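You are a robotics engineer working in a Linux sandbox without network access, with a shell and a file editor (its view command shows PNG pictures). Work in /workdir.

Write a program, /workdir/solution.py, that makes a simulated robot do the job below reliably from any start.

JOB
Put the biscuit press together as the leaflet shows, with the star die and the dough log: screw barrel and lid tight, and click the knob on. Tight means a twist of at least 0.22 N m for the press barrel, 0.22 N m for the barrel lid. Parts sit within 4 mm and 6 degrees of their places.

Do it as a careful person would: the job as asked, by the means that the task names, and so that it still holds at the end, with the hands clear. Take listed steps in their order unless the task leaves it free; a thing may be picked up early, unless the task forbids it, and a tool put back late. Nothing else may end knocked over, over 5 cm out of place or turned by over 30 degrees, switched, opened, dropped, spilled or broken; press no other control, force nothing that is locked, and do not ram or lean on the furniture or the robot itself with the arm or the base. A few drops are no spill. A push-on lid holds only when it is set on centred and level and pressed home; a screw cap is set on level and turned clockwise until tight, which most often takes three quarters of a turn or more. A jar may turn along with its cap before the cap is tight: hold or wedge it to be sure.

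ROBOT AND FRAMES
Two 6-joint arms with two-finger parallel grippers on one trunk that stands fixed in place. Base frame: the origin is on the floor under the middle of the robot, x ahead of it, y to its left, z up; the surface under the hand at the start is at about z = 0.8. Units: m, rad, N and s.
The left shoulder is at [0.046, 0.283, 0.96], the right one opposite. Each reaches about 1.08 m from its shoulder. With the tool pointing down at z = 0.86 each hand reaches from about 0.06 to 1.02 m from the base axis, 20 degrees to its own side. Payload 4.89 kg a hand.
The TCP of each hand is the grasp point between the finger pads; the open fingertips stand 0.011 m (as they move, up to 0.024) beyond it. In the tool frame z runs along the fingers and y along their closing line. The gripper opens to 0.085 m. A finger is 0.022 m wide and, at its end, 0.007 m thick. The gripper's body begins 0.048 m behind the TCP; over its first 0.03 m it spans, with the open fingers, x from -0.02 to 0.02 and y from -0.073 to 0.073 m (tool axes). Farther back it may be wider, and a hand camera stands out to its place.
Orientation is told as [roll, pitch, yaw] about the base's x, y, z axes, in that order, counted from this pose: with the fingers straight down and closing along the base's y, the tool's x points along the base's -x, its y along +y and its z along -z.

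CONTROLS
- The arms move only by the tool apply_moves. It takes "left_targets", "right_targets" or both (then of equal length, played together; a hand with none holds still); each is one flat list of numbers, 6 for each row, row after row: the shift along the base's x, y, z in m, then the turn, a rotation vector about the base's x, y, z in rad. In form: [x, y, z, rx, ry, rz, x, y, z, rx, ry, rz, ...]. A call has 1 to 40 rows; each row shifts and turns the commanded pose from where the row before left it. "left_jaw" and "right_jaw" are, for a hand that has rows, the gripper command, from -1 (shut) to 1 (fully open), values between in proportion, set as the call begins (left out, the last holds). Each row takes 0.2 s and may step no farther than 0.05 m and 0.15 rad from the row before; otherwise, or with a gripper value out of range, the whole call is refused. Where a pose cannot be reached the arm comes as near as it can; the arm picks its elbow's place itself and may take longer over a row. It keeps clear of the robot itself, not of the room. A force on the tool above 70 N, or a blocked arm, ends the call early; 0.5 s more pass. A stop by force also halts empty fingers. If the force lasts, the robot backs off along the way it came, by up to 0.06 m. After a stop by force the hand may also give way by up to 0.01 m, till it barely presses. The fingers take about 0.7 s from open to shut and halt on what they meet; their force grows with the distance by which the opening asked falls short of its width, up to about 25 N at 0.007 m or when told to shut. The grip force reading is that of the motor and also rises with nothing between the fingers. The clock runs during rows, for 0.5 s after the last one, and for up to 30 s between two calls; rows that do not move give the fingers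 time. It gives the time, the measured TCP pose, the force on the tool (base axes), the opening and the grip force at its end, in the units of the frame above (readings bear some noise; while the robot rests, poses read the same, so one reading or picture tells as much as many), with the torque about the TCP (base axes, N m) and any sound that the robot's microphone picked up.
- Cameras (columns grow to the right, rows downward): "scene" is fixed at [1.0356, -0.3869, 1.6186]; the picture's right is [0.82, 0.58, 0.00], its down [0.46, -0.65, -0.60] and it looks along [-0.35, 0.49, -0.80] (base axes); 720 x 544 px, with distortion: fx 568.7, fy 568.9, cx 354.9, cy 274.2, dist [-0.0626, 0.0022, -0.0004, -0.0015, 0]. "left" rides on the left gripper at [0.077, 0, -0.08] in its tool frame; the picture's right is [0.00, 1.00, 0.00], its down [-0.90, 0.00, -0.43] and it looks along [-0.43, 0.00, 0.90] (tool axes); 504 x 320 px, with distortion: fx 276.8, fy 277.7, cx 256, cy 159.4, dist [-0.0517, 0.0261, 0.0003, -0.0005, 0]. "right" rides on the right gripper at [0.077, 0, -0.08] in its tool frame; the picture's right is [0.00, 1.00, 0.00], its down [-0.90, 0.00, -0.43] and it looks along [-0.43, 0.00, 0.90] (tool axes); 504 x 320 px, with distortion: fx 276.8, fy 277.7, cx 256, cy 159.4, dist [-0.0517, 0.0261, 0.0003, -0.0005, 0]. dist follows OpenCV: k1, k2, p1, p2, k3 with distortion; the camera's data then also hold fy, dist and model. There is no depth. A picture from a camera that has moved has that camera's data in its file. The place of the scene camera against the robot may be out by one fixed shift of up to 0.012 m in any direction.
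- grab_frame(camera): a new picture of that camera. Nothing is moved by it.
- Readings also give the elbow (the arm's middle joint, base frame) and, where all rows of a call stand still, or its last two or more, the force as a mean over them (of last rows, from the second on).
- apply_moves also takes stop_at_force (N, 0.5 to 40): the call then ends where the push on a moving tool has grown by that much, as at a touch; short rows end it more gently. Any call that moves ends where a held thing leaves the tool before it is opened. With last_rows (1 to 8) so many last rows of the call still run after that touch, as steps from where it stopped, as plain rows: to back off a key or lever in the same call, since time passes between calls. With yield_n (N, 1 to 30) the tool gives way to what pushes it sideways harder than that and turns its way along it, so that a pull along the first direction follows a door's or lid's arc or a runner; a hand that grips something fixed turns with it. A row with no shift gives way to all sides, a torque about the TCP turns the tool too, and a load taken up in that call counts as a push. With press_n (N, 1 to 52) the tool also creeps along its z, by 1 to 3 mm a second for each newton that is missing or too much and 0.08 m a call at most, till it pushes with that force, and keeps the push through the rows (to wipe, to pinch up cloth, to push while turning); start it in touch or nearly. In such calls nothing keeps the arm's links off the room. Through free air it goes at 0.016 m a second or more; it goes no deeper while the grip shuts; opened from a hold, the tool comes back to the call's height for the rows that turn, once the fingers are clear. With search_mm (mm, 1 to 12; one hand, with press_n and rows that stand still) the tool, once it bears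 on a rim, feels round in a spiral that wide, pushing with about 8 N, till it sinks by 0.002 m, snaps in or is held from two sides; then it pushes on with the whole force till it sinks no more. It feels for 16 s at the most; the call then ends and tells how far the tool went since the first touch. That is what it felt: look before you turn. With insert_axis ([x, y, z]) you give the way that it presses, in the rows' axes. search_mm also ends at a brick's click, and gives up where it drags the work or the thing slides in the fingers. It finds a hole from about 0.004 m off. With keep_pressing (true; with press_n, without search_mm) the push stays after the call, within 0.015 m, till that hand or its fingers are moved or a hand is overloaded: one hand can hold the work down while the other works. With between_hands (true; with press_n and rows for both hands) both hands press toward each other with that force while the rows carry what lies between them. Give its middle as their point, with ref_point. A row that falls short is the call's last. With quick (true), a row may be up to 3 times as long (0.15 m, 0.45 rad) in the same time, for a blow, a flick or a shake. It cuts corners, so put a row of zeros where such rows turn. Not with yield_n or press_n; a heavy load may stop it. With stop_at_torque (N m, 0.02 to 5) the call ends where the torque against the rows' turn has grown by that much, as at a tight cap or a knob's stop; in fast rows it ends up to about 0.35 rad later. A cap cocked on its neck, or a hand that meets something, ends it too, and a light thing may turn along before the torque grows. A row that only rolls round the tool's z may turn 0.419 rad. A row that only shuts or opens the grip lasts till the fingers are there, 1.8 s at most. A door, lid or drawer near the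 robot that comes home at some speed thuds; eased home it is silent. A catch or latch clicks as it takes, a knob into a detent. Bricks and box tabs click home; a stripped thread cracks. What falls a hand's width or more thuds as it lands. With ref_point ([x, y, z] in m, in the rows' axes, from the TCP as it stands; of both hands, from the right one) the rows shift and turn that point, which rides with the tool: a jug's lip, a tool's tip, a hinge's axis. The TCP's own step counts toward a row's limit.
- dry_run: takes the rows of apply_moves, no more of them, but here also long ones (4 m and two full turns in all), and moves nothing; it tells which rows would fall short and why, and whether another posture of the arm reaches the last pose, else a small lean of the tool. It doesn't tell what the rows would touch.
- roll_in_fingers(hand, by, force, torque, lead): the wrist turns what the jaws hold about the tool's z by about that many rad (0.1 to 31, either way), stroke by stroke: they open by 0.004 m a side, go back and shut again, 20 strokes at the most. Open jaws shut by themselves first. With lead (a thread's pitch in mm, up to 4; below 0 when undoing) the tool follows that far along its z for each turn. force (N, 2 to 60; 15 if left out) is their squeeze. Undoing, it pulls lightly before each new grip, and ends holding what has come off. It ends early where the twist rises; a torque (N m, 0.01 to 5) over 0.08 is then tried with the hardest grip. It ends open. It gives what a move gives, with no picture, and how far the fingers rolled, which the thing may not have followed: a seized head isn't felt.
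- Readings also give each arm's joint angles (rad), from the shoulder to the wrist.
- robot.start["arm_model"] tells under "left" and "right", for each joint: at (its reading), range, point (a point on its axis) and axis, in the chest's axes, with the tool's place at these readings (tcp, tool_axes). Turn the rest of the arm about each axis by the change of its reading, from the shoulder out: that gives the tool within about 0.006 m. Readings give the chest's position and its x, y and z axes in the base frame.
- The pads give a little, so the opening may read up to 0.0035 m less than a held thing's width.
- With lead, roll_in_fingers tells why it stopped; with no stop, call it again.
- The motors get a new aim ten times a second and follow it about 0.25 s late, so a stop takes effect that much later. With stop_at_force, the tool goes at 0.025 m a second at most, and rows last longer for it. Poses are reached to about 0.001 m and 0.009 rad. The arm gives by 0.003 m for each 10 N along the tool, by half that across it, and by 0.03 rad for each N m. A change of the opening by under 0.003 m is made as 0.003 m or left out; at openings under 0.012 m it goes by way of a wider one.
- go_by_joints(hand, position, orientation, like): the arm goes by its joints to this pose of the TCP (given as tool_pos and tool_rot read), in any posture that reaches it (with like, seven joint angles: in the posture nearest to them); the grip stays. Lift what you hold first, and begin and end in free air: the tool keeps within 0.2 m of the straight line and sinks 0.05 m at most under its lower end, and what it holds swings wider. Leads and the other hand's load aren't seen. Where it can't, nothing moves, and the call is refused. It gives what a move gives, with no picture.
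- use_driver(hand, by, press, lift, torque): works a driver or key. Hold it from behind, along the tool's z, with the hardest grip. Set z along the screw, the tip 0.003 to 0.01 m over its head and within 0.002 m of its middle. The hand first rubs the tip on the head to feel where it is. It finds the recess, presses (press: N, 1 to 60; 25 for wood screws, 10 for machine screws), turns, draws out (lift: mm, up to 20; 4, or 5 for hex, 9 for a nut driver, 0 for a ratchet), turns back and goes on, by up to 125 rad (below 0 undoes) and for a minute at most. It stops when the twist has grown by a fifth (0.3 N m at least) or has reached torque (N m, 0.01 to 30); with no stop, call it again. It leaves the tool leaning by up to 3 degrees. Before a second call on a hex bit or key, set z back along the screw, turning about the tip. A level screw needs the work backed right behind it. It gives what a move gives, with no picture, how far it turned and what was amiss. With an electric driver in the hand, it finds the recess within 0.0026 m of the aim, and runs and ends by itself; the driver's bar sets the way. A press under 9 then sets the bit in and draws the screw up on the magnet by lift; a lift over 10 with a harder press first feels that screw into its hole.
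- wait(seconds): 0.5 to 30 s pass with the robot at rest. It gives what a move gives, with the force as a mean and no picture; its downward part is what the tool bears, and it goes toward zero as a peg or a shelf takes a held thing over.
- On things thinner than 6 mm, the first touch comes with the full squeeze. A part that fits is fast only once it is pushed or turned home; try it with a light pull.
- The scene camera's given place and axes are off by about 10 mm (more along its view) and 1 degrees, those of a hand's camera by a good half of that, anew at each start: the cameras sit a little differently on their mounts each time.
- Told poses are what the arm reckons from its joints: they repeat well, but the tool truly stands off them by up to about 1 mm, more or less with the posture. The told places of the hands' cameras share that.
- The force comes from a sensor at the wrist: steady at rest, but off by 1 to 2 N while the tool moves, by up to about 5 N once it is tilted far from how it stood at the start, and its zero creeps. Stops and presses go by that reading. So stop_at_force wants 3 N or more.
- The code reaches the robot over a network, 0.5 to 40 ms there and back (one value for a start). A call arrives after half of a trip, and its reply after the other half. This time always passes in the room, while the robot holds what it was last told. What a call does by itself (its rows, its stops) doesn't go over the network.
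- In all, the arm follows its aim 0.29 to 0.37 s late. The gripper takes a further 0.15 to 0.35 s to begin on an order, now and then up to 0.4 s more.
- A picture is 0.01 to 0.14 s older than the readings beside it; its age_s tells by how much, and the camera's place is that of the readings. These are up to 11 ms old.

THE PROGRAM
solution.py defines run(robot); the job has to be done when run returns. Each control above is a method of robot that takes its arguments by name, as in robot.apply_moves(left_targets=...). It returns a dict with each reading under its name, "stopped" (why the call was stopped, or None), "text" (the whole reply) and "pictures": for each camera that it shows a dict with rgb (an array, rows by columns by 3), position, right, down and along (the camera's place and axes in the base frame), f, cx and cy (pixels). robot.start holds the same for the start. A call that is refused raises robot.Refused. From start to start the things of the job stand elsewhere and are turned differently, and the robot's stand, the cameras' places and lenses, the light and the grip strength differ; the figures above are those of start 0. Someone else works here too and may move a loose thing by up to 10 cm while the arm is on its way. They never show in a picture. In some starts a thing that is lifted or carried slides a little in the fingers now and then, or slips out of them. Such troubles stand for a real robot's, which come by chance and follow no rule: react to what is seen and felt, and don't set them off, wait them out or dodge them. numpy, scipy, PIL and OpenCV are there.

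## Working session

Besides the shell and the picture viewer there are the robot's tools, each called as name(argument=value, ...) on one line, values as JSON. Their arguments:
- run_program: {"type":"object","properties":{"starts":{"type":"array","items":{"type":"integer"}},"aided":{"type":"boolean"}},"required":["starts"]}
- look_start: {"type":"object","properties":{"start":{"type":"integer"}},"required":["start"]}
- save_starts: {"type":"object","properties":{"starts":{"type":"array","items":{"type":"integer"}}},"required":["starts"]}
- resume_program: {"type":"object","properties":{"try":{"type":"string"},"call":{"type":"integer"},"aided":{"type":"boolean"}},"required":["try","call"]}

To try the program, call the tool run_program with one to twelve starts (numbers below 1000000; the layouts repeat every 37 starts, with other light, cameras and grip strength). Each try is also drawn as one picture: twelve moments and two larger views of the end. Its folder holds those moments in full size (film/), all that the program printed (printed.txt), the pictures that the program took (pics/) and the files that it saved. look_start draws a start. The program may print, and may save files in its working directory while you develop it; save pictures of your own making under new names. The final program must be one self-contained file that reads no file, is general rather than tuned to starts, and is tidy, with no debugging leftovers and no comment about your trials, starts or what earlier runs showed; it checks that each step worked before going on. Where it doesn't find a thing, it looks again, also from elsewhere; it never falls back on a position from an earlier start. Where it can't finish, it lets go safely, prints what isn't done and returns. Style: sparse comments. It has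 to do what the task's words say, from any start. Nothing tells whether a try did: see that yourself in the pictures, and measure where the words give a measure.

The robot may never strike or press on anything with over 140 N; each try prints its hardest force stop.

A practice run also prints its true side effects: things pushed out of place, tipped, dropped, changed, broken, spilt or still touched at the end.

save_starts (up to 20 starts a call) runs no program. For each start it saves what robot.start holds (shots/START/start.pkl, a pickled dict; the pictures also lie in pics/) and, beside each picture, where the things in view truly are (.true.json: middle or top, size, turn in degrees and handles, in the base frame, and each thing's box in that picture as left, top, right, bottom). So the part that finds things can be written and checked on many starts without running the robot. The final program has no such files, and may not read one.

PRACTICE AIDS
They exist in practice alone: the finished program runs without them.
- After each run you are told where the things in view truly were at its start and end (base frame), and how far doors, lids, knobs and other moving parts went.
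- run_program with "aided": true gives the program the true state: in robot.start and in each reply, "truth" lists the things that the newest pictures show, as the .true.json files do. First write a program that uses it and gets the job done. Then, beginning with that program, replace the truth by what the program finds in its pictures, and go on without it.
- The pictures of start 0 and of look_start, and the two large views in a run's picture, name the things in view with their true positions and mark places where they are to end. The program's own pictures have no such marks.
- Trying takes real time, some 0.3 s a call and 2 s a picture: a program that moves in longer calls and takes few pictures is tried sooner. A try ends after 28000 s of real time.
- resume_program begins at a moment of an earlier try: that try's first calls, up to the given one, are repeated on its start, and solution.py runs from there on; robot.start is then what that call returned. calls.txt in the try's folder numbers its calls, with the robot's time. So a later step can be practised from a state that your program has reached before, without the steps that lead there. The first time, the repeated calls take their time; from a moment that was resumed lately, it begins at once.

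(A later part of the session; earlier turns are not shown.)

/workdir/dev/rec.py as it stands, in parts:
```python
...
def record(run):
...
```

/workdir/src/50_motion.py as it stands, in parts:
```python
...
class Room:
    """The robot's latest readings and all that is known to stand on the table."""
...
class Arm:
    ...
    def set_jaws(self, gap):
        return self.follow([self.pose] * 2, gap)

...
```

```bash
cd /workdir; cat src/80_finish.py dev/hooks.py dev/run.py dev/lg.sh dev/pics.py dev/sub.py dev/load.py dev/data.py
```

```text
def stands_on_press(room, name, height):
    """Looks closely at the press; tells whether the part stands on it, level, with its foot at this height."""
    top = on_press(room, height)[:3, 3] + Z * SHAPES[name].height
    room.things.setdefault(name, Thing(name, on_press(room, height)))
    views = nearer_arm(room, top).look_around(top, 0.15, 3)
    room.assembled.pop(name, None)
    others = room.things.values()
    set_stand(room, fit(room.things["stand"], views, FINE + FINE, FLAT, others, riders=[room.things[n] for n in room.assembled]))
    for view in views:
        register(view, press_anchors(room), others)
    place = on_press(room, height)
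    tries = [fit(Thing(name, shifted(place, Z * up)), views, FINE + FINE, SEATED, others) for up in (0, 0.003, 0.006)]
    for thing in tries:
        thing.score = agreement(thing, views, others)
    thing = room.things[name] = max(tries, key=lambda each: each.score)
    if thing.score < 0.7 * FOUND:
        del room.things[name]
    elif np.linalg.norm(thing.foot - place[:3, 3]) < 2.5 * MM and angle(thing.axis, Z) < 0.07:
        room.assembled[name] = height
        set_stand(room, room.things["stand"])
    return name in room.assembled


def align(arm, names):
    """Takes a look at the press from where the hand is; gives how far it stands off from where it was thought to be."""
    parts = [Thing(name, arm.room.things[name].pose) for name in names]
    blockers = [thing for thing in arm.room.things.values() if thing.name not in names] + parts
    views = [arm.look()]
    fit(parts[0], views, FINE + FINE, SIGHTED, blockers, riders=parts[1:])
    if max(agreement(part, views, blockers) for part in parts) < 0.6 * FOUND:
        raise Trouble("the press is no longer where it was")
    return parts[0].foot - arm.room.things[names[0]].foot


# ---------------------------------------------------------------- screwing

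PITCH = 3
TWIST = 0.32
THREADS = {"barrel": (62, 78), "lid": (139, 23.5)}  # height of the foot when tight, and of the TCP above the foot


def screwing_pose(room, name):
    """An arm and its pose along the press's axis, with the wrist free to roll either way."""
    tcp = room.things[name].foot + Z * THREADS[name][1] * MM
    for lean in 0, 0.015, 0.03, 0.045:
        for arm in sorted(room.arms, key=lambda each: np.linalg.norm(each.linkage.base - tcp)):
            axis = unit(np.cross(tcp - arm.linkage.base, Z))
            tools = frame(spin(axis * lean) @ TOOL_DOWN, tcp) @ SPINS
            rolls = np.abs(arm.linkage.solve(shifted(tools, Z * 0.004))[:, 5])
            if not np.isnan(rolls).all():
                return arm, tools[np.nanargmin(rolls)]
    raise Trouble(f"neither hand can reach round the {name}")


def screw(room, name):
    arm, tool = screwing_pose(room, name)
    arm.other.park()
    if not arm.travel(shifted(tool, Z * 0.004), OPEN):
        raise Trouble(f"the {arm.name} arm finds no way to the {name}")
    if not approach(arm, shifted(tool, align(arm, [name, "stand"]))):
        raise Trouble(f"the fingers met something beside the {name}")
    stops = 0
    for _ in range(4):
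        reply = room.call("roll_in_fingers", hand=arm.name, by=20, force=25, torque=TWIST, lead=PITCH)
        stops += "torque asked for" in reply["text"]
        if stops == 2:
            break
    arm.slide(frame(tool[:3, :3], arm.pose[:3, 3] + Z * 0.004), gap=OPEN)
    loose, tight = room.assembled[name], THREADS[name][0]
    if stands_on_press(room, name, tight) and stops == 2:
        return
    if name in room.things:
        room.assembled[name] = np.clip((room.things[name].foot - room.things["stand"].foot)[2] / MM, tight, loose)
    raise Trouble(f"the {name} is not screwed tight")


# ---------------------------------------------------------------- clicking the knob on

ROD_HEIGHT = 184
ROD_GAP = 0.034
ROD_LIFT = 0.003
STACK = ("lid", "barrel", "collar", "piston", "knob")


def backed(tool, distance):
    return shifted(tool, -tool[..., :3, 2] * distance)


def rod_pinches(room):
    """Arms and their level poses for pinching the rod between collar and knob, best first."""
    yaw, dip, over = np.array(list(product(np.radians(range(0, 360, 10)), np.radians((0, 3, 6)), (0, np.pi)))).T
    rot = spin(Z * yaw[:, None]) @ spin(Y * (dip[:, None] - np.pi / 2)) @ TOOL_DOWN @ spin(Z * over[:, None])
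    tools = frame(rot, on_press(room, ROD_HEIGHT)[:3, 3] - rot[:, :, 2] * (tip_reach(0.01) - 0.008))
    options = []
    for arm in room.arms:
        q = np.array([arm.linkage.solve(shifted(backed(tools, back), Z * up)) for back, up in ((0, 0), (0, -0.01), (0.03, 0), (0.06, 0))])
        for i in np.flatnonzero(np.abs(q - q[0]).max((0, 2)) < 0.6):
            free = arm.clearance(q[:, i], ROD_GAP, ignore=STACK).min()
            cost = 10 * dip[i] + 2 * (rot[i, 2, 0] > 0) + 3 * max(0.6 - q[:, i, 4].min(), 0) + 0.1 * abs(q[0, i, 5])
            if free > 0.008:
                options.append((cost + 0.03 / free, arm, tools[i]))
    return [option[1:] for option in sorted(options, key=lambda option: option[0])]


def pinch_rod(arm, tool):
    """Feels for the lid's top, grips the rod just above the collar, and lifts the piston off the dough."""
    tool = shifted(tool, align(arm, STACK))
    if any(arm.slide(shifted(backed(tool, back), -Z * 0.006), 0.006, stop_at_force=5)["stopped"] for back in (0.025, 0)):
        raise Trouble("the fingers met something beside the rod")
    if not sink(arm, 0.016):
        raise Trouble("the fingers did not meet the lid")
    tool[2, 3] = arm.pose[2, 3] + SHAPES["collar"].height + MM
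    for _ in range(2):
        arm.slide(tool)
    arm.set_jaws(0)
    if abs(arm.gap - GRIPS["piston"].width) > 0.003:
        raise Trouble("the fingers missed the rod")
    arm.slide(shifted(arm.pose, Z * ROD_LIFT))


def press_knob(room, arm):
    """Presses on the knob with shut fingers until it snaps."""
    top = room.things["knob"].foot + Z * (SHAPES["knob"].height + ROD_LIFT)
    tools = np.concatenate([tool_poses(frame(pos=top), frame(spin(Y * lean) @ TOOL_DOWN, (-0.01 * np.sign(lean), 0, tip_reach(0))))
                            for lean in np.radians(range(-40, 41, 10))])
    _, tool = best_pose(arm, tools, 0.8, 0.025, (0, 0), ["knob"], STACK)
    if tool is None or not arm.travel(shifted(tool, Z * 0.025), 0):
        raise Trouble(f"the {arm.name} arm finds no way to the knob")
    try:
        approach(arm, shifted(tool, Z * 0.004))
        unloaded = arm.read("ft_force")[2]
        if sink(arm, 0.01):
            touch = arm.pose[2, 3]
            while arm.read("ft_force")[2] - unloaded < 32 and touch - arm.pose[2, 3] < ROD_LIFT + 0.004:
                reply = arm.follow([shifted(arm.pose, -Z * 1.5 * MM)] * 3)
                if "snap" in reply["text"]:
                    return
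        raise Trouble("the knob did not click")
    finally:
        arm.slide(shifted(tool, Z * 0.03))


def click(room):
    """One hand holds the rod, so that the push doesn't go into the dough, while the other presses the knob on."""
    for arm in room.arms:
        arm.park()
    for arm, tool in rod_pinches(room)[:12]:
        if arm.travel(backed(tool, 0.06), ROD_GAP):
            break
    else:
        raise Trouble("neither hand can get at the rod")
    try:
        pinch_rod(arm, tool)
        press_knob(room, arm.other)
    finally:
        arm.slide(shifted(arm.pose, Z * min(tool[2, 3] - arm.pose[2, 3], 0)))
        arm.set_jaws(ROD_GAP + 0.012)
        arm.slide(backed(tool, 0.06), 0.01)
    arm.other.park()
    if not stands_on_press(room, "knob", STEPS["knob"].rest - 1):
        raise Trouble("the knob is not in its place")


# ---------------------------------------------------------------- from start to end

def assemble(room, name):
    rest = STEPS[name].rest
    if name not in room.things:
        stands_on_press(room, name, rest)
    if name not in room.assembled:
        insert(room, fetch(room, name))
        if not stands_on_press(room, name, rest):
            raise Trouble(f"the {name} is not in its place")
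    if name in THREADS:
        screw(room, name)
    if name == "knob":
        click(room)


def withdraw(room):
    """Puts down whatever is held and takes both hands out of the way."""
    for arm in room.arms:
        if arm.load:
            arm.other.park()
            set_down(room, arm, upright_goals(room, arm.load.name))
    for arm in sorted(room.arms, key=lambda each: each.pose[2, 3]):
        try:
            arm.park()
        except Trouble:
            arm.rise(TABLE + 0.36)
            arm.park()


def run(robot):
    room, left = Room(robot), list(STEPS)
    for arm in room.arms:
        arm.rise(TABLE + 0.36)
    failures = 0
    while left and failures < 5:
        try:
            withdraw(room)
            survey(room)
            while left:
                assemble(room, left[0])
                left, failures = left[1:], 0
        except (Trouble, robot.Refused) as trouble:
            print(f"Looking again: {trouble}")
            failures += 1
    try:
        withdraw(room)
    except (Trouble, robot.Refused) as trouble:
        print(f"The hands may not be clear: {trouble}")
    print("Not done: " + ", ".join(left) if left else "The press is put together.")
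import pickle as _pickle, sys as _sys, time as _time, os as _os, traceback as _tb
_NAMES={'biscuit press stand':'stand','star die':'die','flower die':'flower die','ribbon die':'ribbon die','press barrel':'barrel','chilled dough log':'log','press piston':'piston','barrel lid':'lid','stop collar':'collar','press knob':'knob','small blue board':'board','press leaflet':'leaflet'}
_S=dict(log=None,truth={},rec=[],depth=0,t=0,room=None)
def L(*a):
    if _S['log']: print('%6.1f'%_S['t'],' '*_S['depth'],*a,file=_S['log'])
def _r(v,k=1000,d=1): return str(np.round(np.asarray(v,float)*k,d).tolist()).replace(',','')
def _desc(t):
    if not isinstance(t,Thing): return repr(t)[:60]
    s='%s mid%s tilt%.1f sc%.2f'%(t.name,_r(t.middle),np.degrees(angle(t.axis,Z)),t.score)
    u=_S['truth'].get(t.name)
    if u:
        c=carry(t.pose,t.shape.corners)
        s+=' ERR%s ttilt%s'%(_r(np.r_[t.middle[:2],c[:,2].max()]-np.r_[u['centre'][:2],(u.get('foot_top_z') or [0,0])[1]]),u.get('tilt'))
    return s
class _Robot:
    def __init__(s,robot): s.r=robot; s.start=robot.start; s.Refused=robot.Refused; s.note(robot.start,'start',{})
    def note(s,r,k,a):
        for t in r.get('truth') or []:
            if t['name'] in _NAMES: _S['truth'][_NAMES[t['name']]]=t
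        _S['t']=r.get('time',_S['t'])
        q={x:y for x,y in r.items() if x!='pictures'}; q['pictures']={c:{x:y for x,y in p.items() if x!='rgb'} for c,p in (r.get('pictures') or {}).items()}
        m=_S['room']
        if m: q['state']=dict(things={n:(t.pose,t.score) for n,t in m.things.items()},mounts=dict(m.mounts),gains=dict(m.gains),assembled=dict(m.assembled),loads=[a_.load and (a_.load.name,a_.load.pose) for a_ in m.arms],truth=dict(_S['truth']),unknown=m.unknown_below)
        _S['rec'].append(k)
        if _S.get('file'): _pickle.dump((k,a,q),_S['file']); _S['file'].flush()
        if k in('apply_moves','roll_in_fingers'):
            h=a.get('hand') or ('left' if 'left_targets' in a else 'right')
            extra=[l[:90] for l in r['text'].split('\n') if l and not l.startswith(('left_','right_','chest','time','left joints','right joints','picture','stops so far','hardest press'))]
            o={x:(round(y,3) if isinstance(y,float) else y) for x,y in a.items() if not x.endswith('targets') and x!='hand'}
            L('.%d'%(len(_S['rec'])-1),h[0],len(a.get(h+'_targets',[]))//6,o or '',_r(r[h+'_tool_pos']),'F',_r(r[h+'_ft_force'],1),'g',_r(r[h+'_finger_gap']),extra or '')
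        elif k=='grab_frame': L('.%d'%(len(_S['rec'])-1),'pic',a['camera'])
        return r
    def __getattr__(s,k):
        f=getattr(s.r,k)
        return lambda **a: s.note(f(**a),k,a)
def _wrap(owner,name,pre=None,post=None):
    f=owner[name] if isinstance(owner,dict) else getattr(owner,name)
    def g(*a,**k):
        if pre: L('>',name,pre(*a,**k)); _S['depth']+=1
        c=_time.process_time()
        try: r=f(*a,**k)
        except Trouble as e:
            if pre: L('!',name,e)
            raise
        finally:
            if pre: _S['depth']-=1
        if post: L('<',name,post(r,*a,**k),'cpu%.1f'%(_time.process_time()-c))
        return r
    if isinstance(owner,dict): owner[name]=g
    else: setattr(owner,name,g)
_G=globals()
_init=Room.__init__
def _ri(self,robot): _init(self,robot); _S['room']=self
Room.__init__=_ri
_tilt=lambda p:'%.0f'%np.degrees(angle(p[:3,2],-Z))
_wrap(_G,'survey',lambda room:'',lambda r,room:''.join('\n          '+_desc(t) for t in room.things.values())+' yaw%.1f'%np.degrees(np.arctan2(*room.things['stand'].pose[1::-1,0])))
_wrap(_G,'assemble',lambda room,n:n)
_wrap(_G,'locate',lambda room,n:n,lambda r,*a:_desc(r))
_wrap(_G,'plan_move',None,lambda p,*a:'none' if p.arm is None else 'cost%.2f %s tilt%s open%.0f lean%.0f hold%s'%(p.cost,p.arm.name,_tilt(p.tool),p.opening*1000,np.degrees(np.arctan2(p.hold[0,2],-p.hold[2,2])),_r(p.hold[:3,3])))
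_wrap(_G,'pick',lambda room,t,p:t.name,lambda r,room,t,p:'')
_wrap(_G,'set_down',lambda *a:'')
_wrap(_G,'insert',lambda *a:'')
_wrap(_G,'let_go',lambda room,arm,l:_desc(arm.carried)+' rel%s'%_r(arm.carried.foot-room.things['stand'].foot))
_wrap(_G,'stands_on_press',lambda room,n,h:n,lambda r,room,n,h:'%s %s | %s yaw%.1f'%(r,_S.get('seat'),_desc(room.things['stand']),np.degrees(np.arctan2(*room.things['stand'].pose[1::-1,0]))))
_wrap(_G,'align',None,lambda r,*a:_r(r))
for _n in 'screw','click','pinch_rod','press_knob': _wrap(_G,_n,lambda *a:'')
_wrap(_G,'find_mouth',None,lambda r,room,*a:_r(r[:2]-room.things['stand'].foot[:2])+' standERR'+_desc(room.things['stand']).split('ERR')[-1])
_wrap(_G,'watch',None,lambda r,arm,*v:'%d views '%len(r)+_desc(arm.carried)+' hold%s lean%.1f sc%.2f'%(_r(arm.load.foot),np.degrees(np.arctan2(arm.load.axis[0],-arm.load.axis[2])),arm.load.score))
_agree=agreement
def agreement(thing,views,others=()):
    a=_agree(thing,views,others); who=_sys._getframe(1)
    while who.f_code.co_name.startswith('<'): who=who.f_back
    if who.f_code.co_name in('pick','align','stands_on_press'): L('  =',who.f_code.co_name,_desc(thing),'agree%.2f'%a)
    return a
_run=run
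def run(robot):
    _S['log']=open(getattr(robot,'_logname',None) or 'log.txt','w',buffering=1)
    _S['file']=open('rec.pkl','wb')
    try: _run(_Robot(robot))
    except Exception: L(_tb.format_exc()); raise
    finally:
        L('cpu',_time.process_time())
        import resource; L('maxrss',resource.getrusage(0).ru_maxrss//1000)
"""R=Run('018_start2'); room=R.room(call); v=R.view(room,call)"""
from data import *
from rec import record
class Run:
    def __init__(s,name): s.rec,s.files=record(name); s.rb=Fake(); s.rb.start=s.rec[0][2]
    def reading(s,i): return s.rec[i][2] if 'left_tool_rot' in s.rec[i][2] else s.reading(i-1)
    def room(s,i):
        room=Room(s.rb); room.reading=s.reading(i); st=s.rec[i][2].get('state')
        if st:
            room.things={n:Thing(n,*p) for n,p in st['things'].items()}; room.mounts=dict(st['mounts']); room.gains=dict(st['gains']); room.assembled=dict(st['assembled']); room.truth=st['truth']; room.unknown_below=st['unknown']
            for a,l in zip(room.arms,st['loads']): a.load=l and Thing(*l)
        return room
    def view(s,room,i):
        keep=room.reading; room.reading=s.reading(i); r=s.rec[i][2]; cam=s.rec[i][1]['camera']
        s.rb.pic=dict(r['pictures'][cam],rgb=cv2.imread(s.files[i])[...,::-1]); v=View(room,cam); v.call=i; room.reading=keep
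        return v
#!/bin/bash
# lg.sh RUN [from to] : log without single calls; with a time range, with them
f=$(ls /workdir/runs/$1/log.txt)
if [ -n "$2" ]; then awk -v a=$2 -v b=$3 '$1+0>=a && $1+0<=b' $f; else grep -Ev '^ *[0-9]+\.[0-9] +\.[0-9]' $f; fi | sed -E "s/mid\[[^]]*\] //; s/ sc0.00//; s/ cpu0\.[0-9]//; s/'stop_at_force'/saf/; s/\(\w+ hand\): the force on the tool changed.*//; s/ +/ /g" | cut -c1-170
"""pics.py RUN call call ... : contact sheet of a run's pictures -> view/a.jpg"""
import sys; from rec import *
ims=[]
for a in sys.argv[1:]:
    if '_' in a: run=a; _,F=record(run); continue
    im=cv2.resize(cv2.imread(F[int(a)]),(504,320)); im=np.uint8(255*(im/255)**.8); cv2.putText(im,run[4:]+' '+a,(5,15),0,.5,(0,255,255),1); ims.append(im)
c=min(3,len(ims)); M=np.zeros((320*((len(ims)+c-1)//c),504*c,3),np.uint8)
for i,m in enumerate(ims): M[320*(i//c):320*(i//c+1),504*(i%c):504*(i%c+1)]=m
cv2.imwrite('/workdir/view/a.jpg',M,[cv2.IMWRITE_JPEG_QUALITY,88])
def sub(f,a,b,n=1):
    import glob
    f=glob.glob('/workdir/src/%s*'%f)[0] if not f.endswith('.py') else f
    s=open(f).read(); assert a in s,(f,a); open(f,'w').write(s.replace(a,b) if n==0 else s.replace(a,b,n))
"""from load import * : the program's names, for offline work"""
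import glob as _g
for _f in sorted(_g.glob('/workdir/src/*.py')): exec(compile(open(_f).read(),_f,'exec'))
from load import *
import pickle,glob,time
NAMES={'biscuit press stand':'stand','star die':'die','flower die':'flower die','ribbon die':'ribbon die','press barrel':'barrel','chilled dough log':'log','press piston':'piston','barrel lid':'lid','stop collar':'collar','press knob':'knob','small blue board':'board','press leaflet':'leaflet'}
SETS={int(f.split('start')[1].split('/')[0]):f for f in sorted(glob.glob('/workdir/runs/01[34]*/data.pkl'))}
class Fake:
    def grab_frame(s,camera): return {'pictures':{camera:s.pic}}
def dataset(s):
    d=pickle.load(open(SETS[s] if isinstance(s,int) else s,'rb')); rb=Fake(); rb.start=d['start']; room=Room(rb); views=[]
    for p in d['views']:
        rb.pic=p; room.reading=p['read']; v=View(room,p['cam']); v.tag=p['tag']; views.append(v)
    truth={NAMES[k]:t for k,t in d['truth'].items() if k in NAMES}
    return room,views,truth
def true_thing(n,t):
    c=np.array(t['centre']); z=0.8 if t['foot_top_z'][0]<0.806 else 0.812; yaw=np.radians(t['yaw'])
    if n=='board': yaw-=np.pi/2
    if n=='leaflet': yaw-=np.pi/2; c=c+heading(yaw)*0.09
    return Thing(n,frame(spin(Z*yaw),[c[0],c[1],z]))
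def overlay(v,things,k=2,crop=None,gain=.75,matches=False):
    im=np.uint8(255*(np.clip(v.rgb,0,255)/255)**gain)[...,::-1]; x0=y0=0
    if crop is not None:
        c,h=crop; u=v.project(c[None])[0]; x0=int(np.clip(u[0]-h,0,im.shape[1]-2*h)); y0=int(np.clip(u[1]-h,0,im.shape[0]-2*h)); im=im[y0:y0+2*h,x0:x0+2*h]
    im=cv2.resize(im,None,fx=k,fy=k,interpolation=cv2.INTER_CUBIC)
    for t in things:
        e=v.edges(t,things)
        if not e: continue
        for p,oo in zip(e.pixels,e.outline):
            cv2.circle(im,np.int32(np.round(((p-(x0,y0)+.5)*k-.5)*8)),8 if k>2 else 4,(0,255,0) if oo else (255,0,255),-1,cv2.LINE_AA,3)
    return im
def sheet(ims,cols,name='a'):
    h=max(i.shape[0] for i in ims); w=max(i.shape[1] for i in ims); M=np.zeros((h*((len(ims)+cols-1)//cols),w*cols,3),np.uint8)
    for i,m in enumerate(ims): M[h*(i//cols):h*(i//cols)+m.shape[0],w*(i%cols):w*(i%cols)+m.shape[1]]=m
    cv2.imwrite(f'/workdir/view/{name}.jpg',M,[cv2.IMWRITE_JPEG_QUALITY,88])
```

```bash
cd /workdir; dev/lg.sh 020_start8 | grep -v '^ *[0-9.]* = ' | head -120; cat runs/020_start8/printed.txt | head -20; ls runs/020_start8
```

```text
 8.3 > survey 
 144.9 < survey 
 board tilt0.0 ERR[-0.7 -0.8 -0.0] ttilt0
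 leaflet tilt0.0 sc0.73 ERR[18.0 0.4 1.6] ttilt0
 stand tilt0.0 sc0.40 ERR[-0.8 -0.5 -0.4] ttilt0
 flower die tilt0.0 sc0.72 ERR[-1.2 -0.8 -0.2] ttilt0
 die tilt0.0 sc0.72 ERR[-1.4 -0.5 -0.4] ttilt0
 collar tilt0.0 sc0.68 ERR[-1.4 -0.9 -0.2] ttilt0
 lid tilt0.0 sc0.59 ERR[-0.5 0.6 -0.6] ttilt0
 knob tilt0.0 sc0.69 ERR[0.3 0.3 0.6] ttilt0
 ribbon die tilt0.0 sc0.72 ERR[-1.4 -0.9 -0.4] ttilt0
 piston tilt104.2 sc0.63 ERR[0.4 1.3 -1.6] ttilt103
 barrel tilt96.7 sc0.42 ERR[-0.8 1.1 -0.8] ttilt97
 log tilt0.0 sc0.67 ERR[-1.5 -0.3 0.4] ttilt0 yaw91.1 cpu21.7
 144.9 > assemble die
 144.9 > locate die
 163.0 < locate die tilt0.0 sc0.55 ERR[-1.4 -0.2 -0.4] ttilt0
 169.8 < plan_move cost3.42 right tilt0 open62 lean0 hold[0.0 0.0 26.3] cpu10.0
 169.8 > pick die
 196.0 < pick 
 196.0 > insert 
 214.2 < watch 3 views die tilt0.9 ERR[-2.0 -0.2 0.6] ttilt0 hold[-0.1 -0.2 25.4] lean0.9 sc0.49 cpu1.2
 214.2 < find_mouth [0.0 0.0] standERR[-0.8 -0.5 -0.4] ttilt0 cpu1.2
 225.4 > let_go die tilt0.3 ERR[-1.5 0.3 0.7] ttilt0 rel[-0.7 -0.2 72.9]
 228.1 > stands_on_press die
 242.4 < stands_on_press True None | stand tilt0.0 sc0.40 ERR[-1.2 -0.6 -0.4] ttilt0 yaw91.1 cpu1.2
 242.4 > assemble barrel
 242.4 > locate barrel
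 262.4 < locate barrel tilt96.9 sc0.41 ERR[0.2 0.4 -9.2] ttilt97 cpu1.0
 268.9 < plan_move none
 268.9 < plan_move cost3.72 left tilt37 open65 lean-60 hold[53.7 0.0 43.8] cpu6.9
 268.9 > pick barrel
 292.5 < pick 
 292.5 > set_down 
 315.2 < watch 3 views barrel tilt0.3 ERR[-1.0 -0.8 -0.5] ttilt0 hold[54.3 1.3 42.9] lean-60.1 sc0.36 cpu1.2
 319.8 > let_go barrel tilt0.3 ERR[-0.5 -1.5 0.1] ttilt0 rel[-59.5 178.1 0.1]
 323.1 > locate barrel
 335.1 < locate barrel tilt0.0 sc0.46 ERR[0.6 0.0 -0.2] ttilt0 cpu1.1
 341.4 < plan_move cost1.26 right tilt0 open65 lean0 hold[0.0 0.0 74.8] cpu1.1
 341.4 > pick barrel
 360.2 < pick 
 360.2 > insert 
 380.1 < watch 3 views barrel tilt0.2 ERR[-0.9 -0.5 0.4] ttilt0 hold[-0.6 -0.8 93.8] lean0.2 sc0.44 cpu1.8
 380.1 < find_mouth [0.0 0.0] standERR[-1.2 -0.6 -0.4] ttilt0 cpu1.8
 400.3 < watch 3 views barrel tilt0.3 ERR[-1.2 -0.6 -0.1] ttilt0 hold[-0.3 -0.8 93.8] lean0.3 sc0.43 cpu1.4
 400.3 < find_mouth [0.0 0.0] standERR[-1.2 -0.6 -0.4] ttilt0 cpu1.4
 410.6 > let_go barrel tilt0.3 ERR[-1.5 -1.1 0.9] ttilt0 rel[-0.3 -0.7 68.9]
 413.6 > stands_on_press barrel
 427.9 < stands_on_press True None | stand tilt0.0 sc0.40 ERR[-1.3 -0.7 -0.4] ttilt0 yaw91.1 cpu1.5
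 427.9 > screw 
 433.7 < align [0.3 0.3 -0.0]
 517.4 > stands_on_press barrel
 531.9 < stands_on_press True None | stand tilt0.0 sc0.40 ERR[-1.6 -1.0 -0.4] ttilt0 yaw90.5 cpu1.6
 531.9 > assemble log
 531.9 > locate log
 547.9 < locate log tilt0.0 sc0.61 ERR[-1.7 -0.7 0.4] ttilt0 cpu1.0
 554.1 < plan_move cost2.38 right tilt0 open55 lean0 hold[0.0 0.0 57.3] cpu6.0
 554.1 > pick log
 576.5 < pick 
 576.5 > insert 
 600.1 < watch 3 views log tilt5.4 ERR[-2.1 -0.9 66.1] ttilt0 hold[1.9 -0.3 74.3] lean-5.3 sc0.18 cpu1.7
 600.1 < find_mouth [0.0 0.0] standERR[-1.6 -1.0 -0.4] ttilt0 cpu1.7
 620.4 < watch 3 views log tilt1.8 ERR[-2.8 -0.8 64.3] ttilt0 hold[5.6 0.3 90.6] lean-7.3 sc0.12 cpu1.4
 620.4 < find_mouth [0.0 0.0] standERR[-1.6 -1.0 -0.4] ttilt0 cpu1.4
 639.3 < watch 3 views log tilt6.0 ERR[-1.8 -0.6 65.7] ttilt0 hold[10.9 0.6 106.1] lean-13.3 sc0.14 cpu1.4
 639.3 < find_mouth [0.0 0.0] standERR[-1.6 -1.0 -0.4] ttilt0 cpu1.4
 671.5 < watch 3 views log tilt2.2 ERR[0.1 0.9 17.6] ttilt0 hold[13.3 1.5 127.3] lean-11.1 sc0.40 cpu1.3
 671.5 > let_go log tilt2.2 ERR[0.1 0.9 17.6] ttilt0 rel[2.5 2.2 100.6]
 675.3 > stands_on_press log
 690.6 < stands_on_press True None | stand tilt0.0 sc0.40 ERR[-1.4 -0.8 -0.4] ttilt0 yaw90.4 cpu1.6
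 690.6 > assemble piston
 690.6 > locate piston
 711.2 < locate piston tilt103.7 sc0.43 ERR[0.2 0.6 -1.9] ttilt103
 717.8 < plan_move none
 717.8 < plan_move none cpu4.5
 717.8 < plan_move none cpu10.3
 717.8 ! assemble neither hand can get at the piston
 717.8 > survey 
 865.7 < survey 
 board tilt0.0 ERR[-0.6 -0.8 0.0] ttilt0
 leaflet tilt0.0 sc0.76 ERR[18.3 1.4 1.6] ttilt0
 stand tilt0.0 sc0.38 ERR[-1.0 -0.9 -0.5] ttilt0
 die tilt0.0 ERR[-1.0 0.1 -0.4] ttilt0
 barrel tilt0.0 ERR[-1.0 -0.9 -0.2] ttilt0
 log tilt0.0 ERR[-1.0 -0.9 0.4] ttilt0
 flower die tilt0.0 sc0.76 ERR[-1.2 -1.0 -0.2] ttilt0
 collar tilt0.0 sc0.69 ERR[-0.9 -1.0 -0.2] ttilt0
 lid tilt0.0 sc0.60 ERR[-0.3 0.6 -0.6] ttilt0
 knob tilt0.0 sc0.70 ERR[0.4 0.4 0.6] ttilt0
 ribbon die tilt0.0 sc0.71 ERR[-1.1 -1.1 -0.4] ttilt0
 piston tilt103.4 sc0.61 ERR[0.5 1.2 -2.2] ttilt103 yaw90.5 cpu16.9
 865.7 > assemble piston
 865.7 > locate piston
 883.5 < locate piston tilt103.6 sc0.49 ERR[0.3 0.5 -1.9] ttilt103
 890.1 < plan_move none
 890.1 < plan_move none cpu4.9
 890.1 < plan_move none cpu10.7
 890.1 ! assemble neither hand can get at the piston
 890.1 > survey 
1039.1 < survey 
 board tilt0.0 ERR[-0.7 -0.8 0.0] ttilt0
 leaflet tilt0.0 sc0.77 ERR[18.3 1.1 1.6] ttilt0
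 stand tilt0.0 sc0.38 ERR[-1.0 -0.9 -0.4] ttilt0
 die tilt0.0 ERR[-1.0 0.1 -0.4] ttilt0
 barrel tilt0.0 ERR[-1.0 -0.9 -0.2] ttilt0
 log tilt0.0 ERR[-1.0 -0.9 0.4] ttilt0
 flower die tilt0.0 sc0.76 ERR[-1.4 -0.9 -0.2] ttilt0
 collar tilt0.0 sc0.69 ERR[-1.0 -1.1 -0.2] ttilt0
 lid tilt0.0 sc0.60 ERR[-0.3 0.6 -0.6] ttilt0
 knob tilt0.0 sc0.70 ERR[0.6 0.2 0.6] ttilt0
 ribbon die tilt0.0 sc0.73 ERR[-1.2 -1.1 -0.4] ttilt0
 piston tilt103.4 sc0.62 ERR[0.6 1.1 -2.1] ttilt103 yaw90.5 cpu18.1
1039.1 > assemble piston
1039.1 > locate piston
1057.1 < locate piston tilt103.3 sc0.51 ERR[0.2 0.6 -1.9] ttilt103 cpu1.0
1063.8 < plan_move none
1063.8 < plan_move none cpu5.3
1063.8 < plan_move none cpu11.9
1063.8 ! assemble neither hand can get at the piston
1063.8 > survey 
Looking again: neither hand can get at the piston
Looking again: neither hand can get at the piston
Looking again: neither hand can get at the piston
Looking again: neither hand can get at the piston
Looking again: neither hand can get at the piston
Not done: piston, lid, collar, knob
calls.txt
film
film.png
log.txt
pics
printed.txt
rec.pkl
solution.py
```

```bash
cd /workdir; dev/lg.sh 020_start8 566 676 | cut -c1-150
```

```text
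 566.0 .192 r 4 {'right_jaw': 0.294} [622.7 -101.8 908.6] F [-0.5 -0.2 0.9] g 55.2 
 566.0 .193 pic right
 566.0 = pick log tilt0.0 sc0.61 ERR[-1.7 -0.7 0.4] ttilt0 agree0.87
 567.1 .194 r 2 [621.8 -101.4 896.4] F [-0.1 0.7 0.9] g 55.2 
 568.9 .195 r 4 {saf: 6} [622.6 -101.7 871.9] F [-0.3 0.9 0.4] g 55.2 
 570.1 .196 r 3 {saf: 6} [622.5 -102.1 870.0] F [-0.3 0.6 0.3] g 55.2 
 570.1 .197 pic right
 570.1 = pick log tilt0.0 sc0.61 ERR[-1.8 -0.7 0.4] ttilt0 agree0.81
 571.6 .198 r 2 {'right_jaw': -0.012} [622.5 -102.1 870.0] F [-0.5 0.8 0.4] g 42.4 
 573.0 .199 r 2 {'right_jaw': -0.106} [622.5 -102.1 870.1] F [-0.4 0.8 0.8] g 38.4 
 574.9 .200 r 2 {'right_jaw': -0.2} [622.6 -102.1 869.8] F [-0.5 0.6 0.4] g 35.6 ['stopped in row 2 (right hand): the held thing left the tool; the co
 576.5 .201 r 5 [622.6 -102.1 907.7] F [-0.2 0.2 -0.9] g 34.4 
 576.5 < pick 
 576.5 > insert 
 580.6 .202 r 16 [712.5 -77.9 1034.4] F [0.1 0.6 0.1] g 34.4 
 580.6 .203 pic right
 587.5 .204 l 30 [744.9 -4.2 1012.6] F [-4.5 0.3 2.9] g 61.2 
 587.5 .205 pic left
 595.4 .206 l 33 [645.2 11.0 1049.0] F [-3.5 -0.8 1.9] g 61.2 
 595.4 .207 pic left
 595.4 .208 pic right
 600.1 .209 l 20 [359.9 460.2 1239.9] F [0.7 0.5 0.1] g 61.2 
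 600.1 < watch 3 views log tilt5.4 ERR[-2.1 -0.9 66.1] ttilt0 hold[1.9 -0.3 74.3] lean-5.3 sc0.18 cpu1.7
 600.1 < find_mouth [0.0 0.0] standERR[-1.6 -1.0 -0.4] ttilt0 cpu1.7
 601.9 .210 r 2 [708.3 -80.2 1050.2] F [0.4 0.8 -0.9] g 34.4 
 601.9 .211 pic right
 607.5 .212 l 24 [745.0 -24.3 1045.8] F [-2.7 0.7 1.6] g 61.2 
 607.5 .213 pic left
 614.4 .214 l 29 [680.8 -6.6 1012.7] F [-5.0 -0.2 3.1] g 61.2 
 614.4 .215 pic left
 614.4 .216 pic right
 620.4 .217 l 26 [360.2 460.3 1239.9] F [-0.2 -0.2 0.0] g 61.2 
 620.4 < watch 3 views log tilt1.8 ERR[-2.8 -0.8 64.3] ttilt0 hold[5.6 0.3 90.6] lean-7.3 sc0.12 cpu1.4
 620.4 < find_mouth [0.0 0.0] standERR[-1.6 -1.0 -0.4] ttilt0 cpu1.4
 622.1 .218 r 2 [708.6 -80.2 1067.1] F [-0.7 0.4 0.0] g 34.4 
 622.1 .219 pic right
 627.3 .220 l 22 [724.5 -17.7 1046.2] F [-3.0 0.2 1.6] g 61.2 
 627.3 .221 pic left
 633.5 .222 l 26 [681.9 -5.1 1013.9] F [-4.8 -0.7 3.3] g 61.2 
 633.5 .223 pic left
 633.5 .224 pic right
 639.3 .225 l 25 [360.2 459.8 1239.9] F [0.7 0.1 0.3] g 61.2 
 639.3 < watch 3 views log tilt6.0 ERR[-1.8 -0.6 65.7] ttilt0 hold[10.9 0.6 106.1] lean-13.3 sc0.14 cpu1.4
 639.3 < find_mouth [0.0 0.0] standERR[-1.6 -1.0 -0.4] ttilt0 cpu1.4
 641.0 .226 r 2 [700.4 -83.8 1082.4] F [0.1 0.7 0.0] g 34.4 
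 642.2 .227 r 2 {saf: 6} [700.1 -82.5 1072.6] F [-0.4 0.9 0.9] g 34.4 
 643.2 .228 r 2 {saf: 6} [700.8 -82.9 1071.5] F [-0.1 0.5 1.1] g 34.4 
 644.2 .229 r 2 {saf: 6} [699.3 -83.1 1071.8] F [-0.3 0.1 0.5] g 34.4 
 645.3 .230 r 2 {saf: 6} [700.7 -83.0 1070.7] F [-0.4 0.8 0.0] g 34.4 
 646.3 .231 r 2 {saf: 6} [700.4 -83.9 1070.7] F [-0.2 0.5 0.1] g 34.4 
 647.3 .232 r 2 {saf: 6} [700.1 -82.8 1069.8] F [-0.1 0.9 1.1] g 34.4 
 648.3 .233 r 2 {saf: 6} [700.2 -82.9 1069.8] F [-0.1 1.2 1.1] g 34.4 
 650.9 .234 r 10 {saf: 3} [699.9 -83.0 1063.8] F [0.0 0.7 0.6] g 34.4 
 653.1 .235 r 8 {saf: 4} [700.7 -83.1 1044.7] F [-0.3 1.4 -0.1] g 34.4 
 655.0 .236 r 6 {saf: 3} [700.8 -83.0 1039.4] F [-0.3 0.2 1.2] g 34.4 
 655.0 .237 pic right
 660.8 .238 l 25 [730.5 -49.7 996.4] F [-2.1 0.3 1.4] g 61.2 
 660.8 .239 pic left
 666.5 .240 l 24 [712.3 -4.5 987.9] F [-3.7 -0.6 2.4] g 61.2 
 666.5 .241 pic left
 666.5 .242 pic right
 671.5 .243 l 21 [360.0 459.8 1240.1] F [0.4 -0.1 -0.5] g 61.2 
 671.5 < watch 3 views log tilt2.2 ERR[0.1 0.9 17.6] ttilt0 hold[13.3 1.5 127.3] lean-11.1 sc0.40 cpu1.3
 671.5 > let_go log tilt2.2 ERR[0.1 0.9 17.6] ttilt0 rel[2.5 2.2 100.6]
 673.8 .244 r 2 {'right_jaw': 0.2} [700.8 -83.0 1039.5] F [-0.3 0.2 0.2] g 51.2 
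 675.3 .245 r 4 [700.9 -83.2 1081.7] F [0.1 0.4 -0.5] g 51.2 
 675.3 > stands_on_press log
```

```bash
cd /workdir/dev; cat rec.py; python3 - <<'E'
from rec import *
rec,F=record('020_start8')
for i in range(197,212):
    k,a,q=rec[i]
    t=[x for x in q.get('truth') or [] if 'log' in x['name']]
    print(i,k,q.get('right_finger_gap'),q.get('right_gripper_force'),q.get('right_ft_force'),[ (x['centre'],x.get('tilt')) for x in t], [l for l in q['text'].split('\n') if 'heard' in l or 'stopped' in l])
E
python3 pics.py 020_start8 197 203 205 207 208 211
```

```text
import pickle,glob,cv2,numpy as np
def record(run):
    f=open('/workdir/runs/%s/rec.pkl'%run,'rb'); rec=[]
    try:
        while True: rec.append(pickle.load(f))
    except EOFError: pass
    if len(rec)==1: rec=rec[0]
    files=[f for f in sorted(glob.glob('/workdir/runs/%s/pics/*.png'%run),key=lambda f:int(f.split('/')[-1].split('_')[0])) if not f.split('/')[-1].startswith('000_')]
    calls=[i for i,r in enumerate(rec) if r[0]=='grab_frame']
    return rec,dict(zip(calls,files))
197 grab_frame None None None [([0.624, -0.101, 0.837], 0)] []
198 apply_moves 0.0424 0.1 [-0.5, 0.8, 0.4] [([0.624, -0.101, 0.837], 0)] []
199 apply_moves 0.0384 0.6 [-0.4, 0.8, 0.8] [([0.623, -0.101, 0.837], 0)] []
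200 apply_moves 0.0356 1.2 [-0.5, 0.6, 0.4] [([0.623, -0.101, 0.837], 0)] ['stopped in row 2 (right hand): the held thing left the tool; the commanded pose is now the measured one']
201 apply_moves 0.0344 1.0 [-0.2, 0.2, -0.9] [([0.623, -0.101, 0.874], 0)] []
202 apply_moves 0.0344 0.0 [0.1, 0.6, 0.1] [([0.714, -0.078, 0.995], 0)] []
203 grab_frame None None None [([0.714, -0.078, 0.995], 0)] []
204 apply_moves 0.0344 0.0 [-0.1, 0.5, -0.1] [([0.715, -0.078, 0.921], 0)] []
205 grab_frame None None None [([0.715, -0.078, 0.921], 0)] []
206 apply_moves 0.0344 0.1 [0.0, 1.1, 0.0] [([0.715, -0.078, 0.921], 0)] []
207 grab_frame None None None [([0.715, -0.078, 0.921], 0)] []
208 grab_frame None None None [([0.715, -0.078, 0.921], 0)] []
209 apply_moves 0.0344 0.2 [-0.9, 0.2, 0.5] [([0.715, -0.078, 0.921], 0)] []
210 apply_moves 0.0344 0.1 [0.4, 0.8, -0.9] [([0.715, -0.078, 0.921], 0)] []
211 grab_frame None None None [([0.715, -0.078, 0.921], 0)] []
```

View /workdir/view/a.jpg

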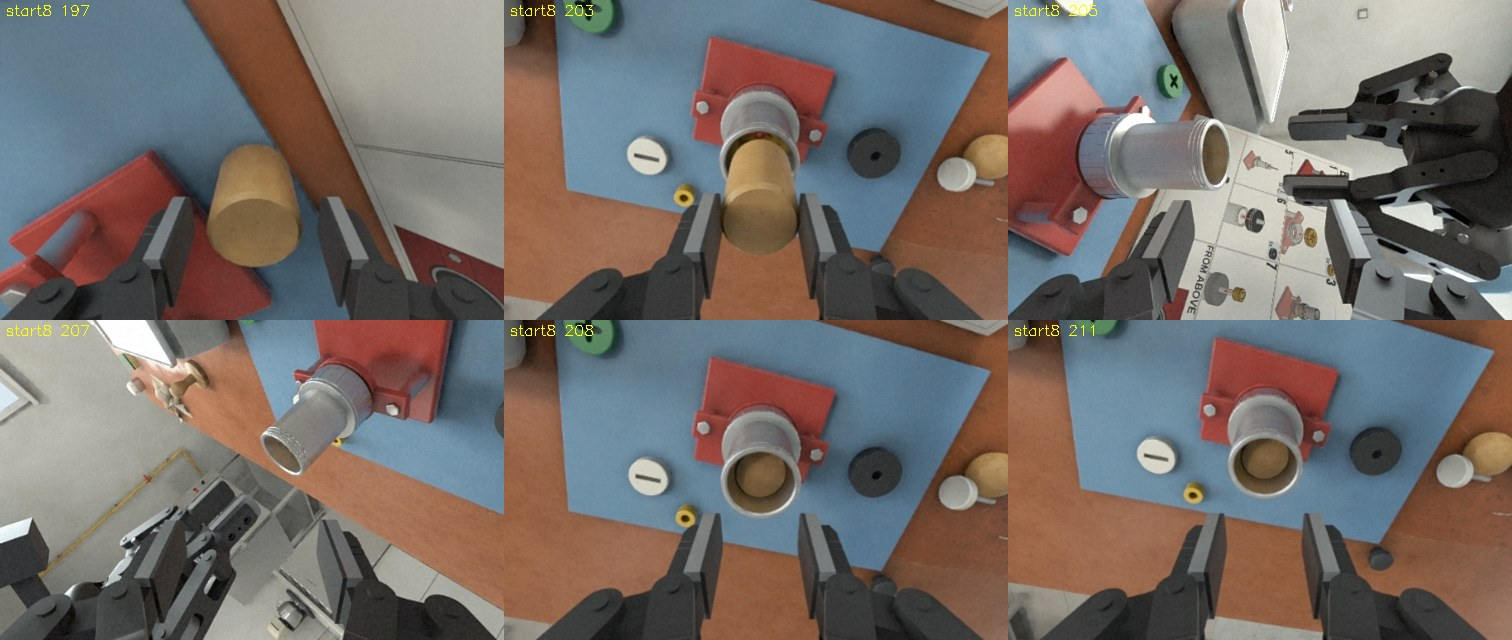

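```bash
cd /workdir/dev; python3 - <<'E'
from rec import *
import glob,os
for d in sorted(glob.glob('/workdir/runs/01[5-9]*')+glob.glob('/workdir/runs/02*')):
    n=os.path.basename(d)
    try: rec,F=record(n)
    except Exception as e: continue
    for i,(k,a,q) in enumerate(rec):
        for h in 'left','right':
            j=a.get(h+'_jaw')
            if j is not None and abs(j+0.2)<0.002 and len(a[h+'_targets'])==12:
                print(n,i,h,[(round(r[2][h+'_finger_gap']*1000,1),r[2][h+'_gripper_force'],'LEFT' if 'left the tool' in r[2]['text'] else '') for r in rec[i-2:i+8] if r[0]=='apply_moves'])
E
cat x_jaw.py; cat ../runs/019_start31/printed.txt | head -40
```

```text
020_start14 266 left [(42.4, 0.1, ''), (38.8, 0.5, ''), (34.4, 2.4, ''), (34.4, 2.2, ''), (34.4, 2.6, ''), (34.4, 2.2, ''), (34.4, 2.0, '')]
020_start2 213 right [(41.6, 0.0, ''), (38.0, 0.4, ''), (34.0, 3.2, ''), (34.0, 2.9, ''), (34.0, 3.0, ''), (34.0, 2.7, ''), (34.0, 2.6, '')]
020_start31 244 right [(42.3, 0.0, ''), (38.4, 0.7, ''), (34.5, 2.3, ''), (34.5, 2.1, ''), (34.5, 1.8, ''), (34.5, 2.7, ''), (34.5, 2.4, '')]
020_start31 275 right [(42.3, 0.0, ''), (38.4, 0.8, ''), (34.5, 2.9, ''), (34.5, 2.8, ''), (34.5, 2.7, ''), (34.5, 2.8, ''), (34.5, 1.9, ''), (34.5, 2.9, '')]
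020_start8 200 right [(42.4, 0.1, ''), (38.4, 0.6, ''), (35.6, 1.2, 'LEFT'), (34.4, 1.0, ''), (34.4, 0.0, ''), (34.4, 0.0, ''), (34.4, 0.1, '')]
def run(robot):
    robot.start=dict(robot.wait(seconds=.5),**{k:v for k,v in __import__('pickle').load(open('/workdir/shots/31/start.pkl','rb')).items() if k=='arm_model'})
    room=Room(robot); l,r=room.arms; out=[]
    for i in range(14):
        l.set_jaws(.055); t=room.reading['time']
        if i%2: l.set_jaws(.0345)
        else: l.follow([shifted(l.pose,Z*.001*(-1)**(i//2))],.0345)
        out.append((round(room.reading['time']-t,2),round(l.gap*1000,1)))
    print('air',out); out=[]
    for i in range(10):
        o=[]
        for g in .055,.042,.0383,.0347:
            t=room.reading['time']; m=r.set_jaws(g); o+=[round(r.gap*1000,1)]
        o+=[float(r.read('gripper_force')),round(room.reading['time']-t,1),'left' if m['stopped'] else '']
        out.append(o)
    print('staged',out); out=[]
    for i in range(6):
        r.set_jaws(.055); t=room.reading['time']; m=r.set_jaws(.0345); out.append([round(r.gap*1000,1),float(r.read('gripper_force')),round(room.reading['time']-t,1),'left' if m['stopped'] else ''])
    print('direct',out); r.set_jaws(.055)
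air [(1.3, 34.8), (1.5, 34.8), (1.3, 34.8), (1.6, 34.8), (1.5, 34.8), (1.5, 34.8), (1.3, 34.8), (1.7, 34.8), (1.3, 34.8), (1.5, 34.8), (1.3, 34.8), (1.5, 34.8), (1.3, 34.8), (1.5, 34.8)]
staged [[54.9, 42.0, 38.7, 34.8, 2.4, 1.3, ''], [54.9, 41.7, 38.7, 34.8, 2.6, 1.5, ''], [55.5, 42.3, 38.7, 34.8, 2.3, 1.4, ''], [55.5, 42.3, 38.7, 34.8, 2.3, 1.5, ''], [55.5, 42.3, 38.7, 34.5, 2.2, 1.5, ''], [55.5, 42.3, 38.7, 34.5, 2.3, 1.3, ''], [55.2, 42.3, 38.7, 34.5, 2.2, 1.5, ''], [55.2, 42.3, 38.7, 34.5, 2.4, 1.2, ''], [55.2, 42.3, 38.4, 34.5, 2.8, 1.5, ''], [55.2, 42.0, 38.4, 35.1, 2.4, 1.5, '']]
direct [[34.8, 0.1, 1.9, 'left'], [35.1, 0.8, 1.5, ''], [34.5, 1.0, 1.5, ''], [34.8, 0.4, 1.5, ''], [34.8, 0.3, 1.7, ''], [35.1, 0.4, 1.5, '']]
```

```bash
cd /workdir; sed -n 195,202p runs/020_start8/calls.txt | cut -c1-160; cat dev/build.py; cat > dev/x_jaw.py <<'E'
def run(robot):
    robot.start=dict(robot.wait(seconds=.5),**{k:v for k,v in __import__('pickle').load(open('/workdir/shots/8/start.pkl','rb')).items() if k=='arm_model'})
    room=Room(robot); l,r=room.arms
    for seq,n in ((.0425,.0393,.0361),10),((.0415,.0383,.0351),10),((.0405,.0373,.0341),10),((.042,.038,.034),10):
        out=[]
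        for i in range(n):
            r.set_jaws(.05); o=[]
            for g in seq:
                m=r.set_jaws(g); o+=[round(r.gap*1000,1)]
            f=np.mean([robot.wait(seconds=.5)['right_gripper_force'] for _ in range(3)])
            out.append('%.1f>%.1f:%.1f%s'%(o[-2],o[-1],f,'L' if m['stopped'] else ''))
        print(seq,' '.join(out))
    r.set_jaws(.055)
E
python3 dev/build.py dev/x_jaw.py
```

```text
195 568.9 s apply_moves
196 570.1 s apply_moves
197 570.1 s grab_frame
198 571.6 s apply_moves
199 573.0 s apply_moves
200 574.9 s apply_moves
201 576.5 s apply_moves
202 580.6 s apply_moves
"""build.py [extra.py ...]: concatenates src/*.py (+ dev tails) into solution.py"""
import sys,glob
src=''.join(open(f).read() for f in sorted(glob.glob('/workdir/src/*.py')))
for f in sys.argv[1:]: src+='\n\n'+open(f).read()
open('/workdir/solution.py','w').write(src)
print(len(src.split('\n')),'lines')
1671 lines
```

resume_program(try="020_start8", call=197, aided=true)

```text
start 8: the program ran to its end; ended at 924 s after 282 calls; force stops 0; side effects: bp dough broken; picture: runs/021_start8/film.png
truly, at the start (base frame, m): biscuit press stand middle [0.715, -0.078, 0.849], turned 91.0 degrees; star die middle [0.83, -0.293, 0.818], turned 95.0 degrees; chilled dough log middle [0.624, -0.101, 0.837], turned 97.0 degrees; press piston middle [0.735, 0.204, 0.813], turned 175.0 degrees; stop collar middle [0.85, -0.14, 0.82], turned -7.0 degrees; press barrel middle [0.63, 0.104, 0.842], turned -71.0 degrees; barrel lid middle [0.735, 0.063, 0.82], turned 31.0 degrees; press knob middle [0.904, 0.157, 0.814], turned 117.0 degrees; flower die middle [0.664, -0.259, 0.818], turned 91.0 degrees; weighing scale middle [0.562, -0.5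, 0.858], turned -90.0 degrees; press leaflet middle [0.475, -0.09, 0.933], turned 90.0 degrees; ribbon die middle [0.808, -0.191, 0.818], turned 91.0 degrees; dough block middle [0.525, 0.209, 0.811]; small blue board middle [0.745, -0.077, 0.806], turned 91.0 degrees; dough block middle [0.429, 0.192, 0.811]; dough ball middle [0.628, 0.293, 0.817]
truly, at the end (base frame, m): biscuit press stand middle [0.715, -0.078, 0.849], turned 91.0 degrees; star die middle [0.715, -0.079, 0.89], turned 102.0 degrees; chilled dough log middle [0.623, -0.101, 0.837], turned 99.0 degrees; press piston middle [0.735, 0.204, 0.813], turned 175.0 degrees; stop collar middle [0.85, -0.14, 0.82], turned -7.0 degrees; press barrel middle [0.715, -0.078, 0.918], turned -94.0 degrees; barrel lid middle [0.735, 0.063, 0.82], turned 31.0 degrees; press knob middle [0.904, 0.157, 0.814], turned 117.0 degrees; press leaflet middle [0.475, -0.09, 0.933], turned 90.0 degrees; small blue board middle [0.745, -0.077, 0.806], turned 91.0 degrees; flower die middle [0.664, -0.259, 0.818], turned 91.0 degrees; ribbon die middle [0.808, -0.191, 0.818], turned 91.0 degrees; dough ball middle [0.703, 0.205, 0.82]; dough block middle [0.525, 0.209, 0.811]; dough block middle [0.429, 0.192, 0.811]; dough ball middle [0.697, 0.283, 0.82]
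(0.0425, 0.0393, 0.0361) 39.2>35.6:2.0 39.6>36.4:1.6 39.2>35.6:1.7 39.6>36.0:1.5 40.0>38.4:0.6L 39.2>36.4:0.7 39.2>36.4:0.7 39.6>35.2:1.6 39.6>36.4:0.7L 39.6>36.8:0.4
(0.0415, 0.0383, 0.0351) 38.8>35.2:1.0 38.0>35.2:1.1 38.4>35.6:0.5L 38.4>34.4:1.4 38.4>35.6:0.6 38.4>34.4:1.1 38.4>35.6:0.9 38.4>32.4:0.6 38.4>35.6:0.7 38.8>34.8:0.6
(0.0405, 0.0373, 0.0341) 38.0>34.4:1.0 37.2>44.0:1.1L 37.2>33.6:1.5 37.6>33.6:1.3 37.6>33.6:1.3 37.2>43.6:0.7L 37.6>33.6:1.6 37.6>33.2:1.6 37.2>38.4:0.7L 37.2>34.4:0.5
(0.042, 0.038, 0.034) 38.4>33.6:1.1 38.4>33.6:1.7 38.4>33.6:0.9 38.4>33.2:1.9 38.0>43.6:0.8L 38.4>33.6:1.9 38.4>33.6:1.3 38.4>34.4:0.6L 38.4>34.0:0.8 38.0>34.0:0.7
```

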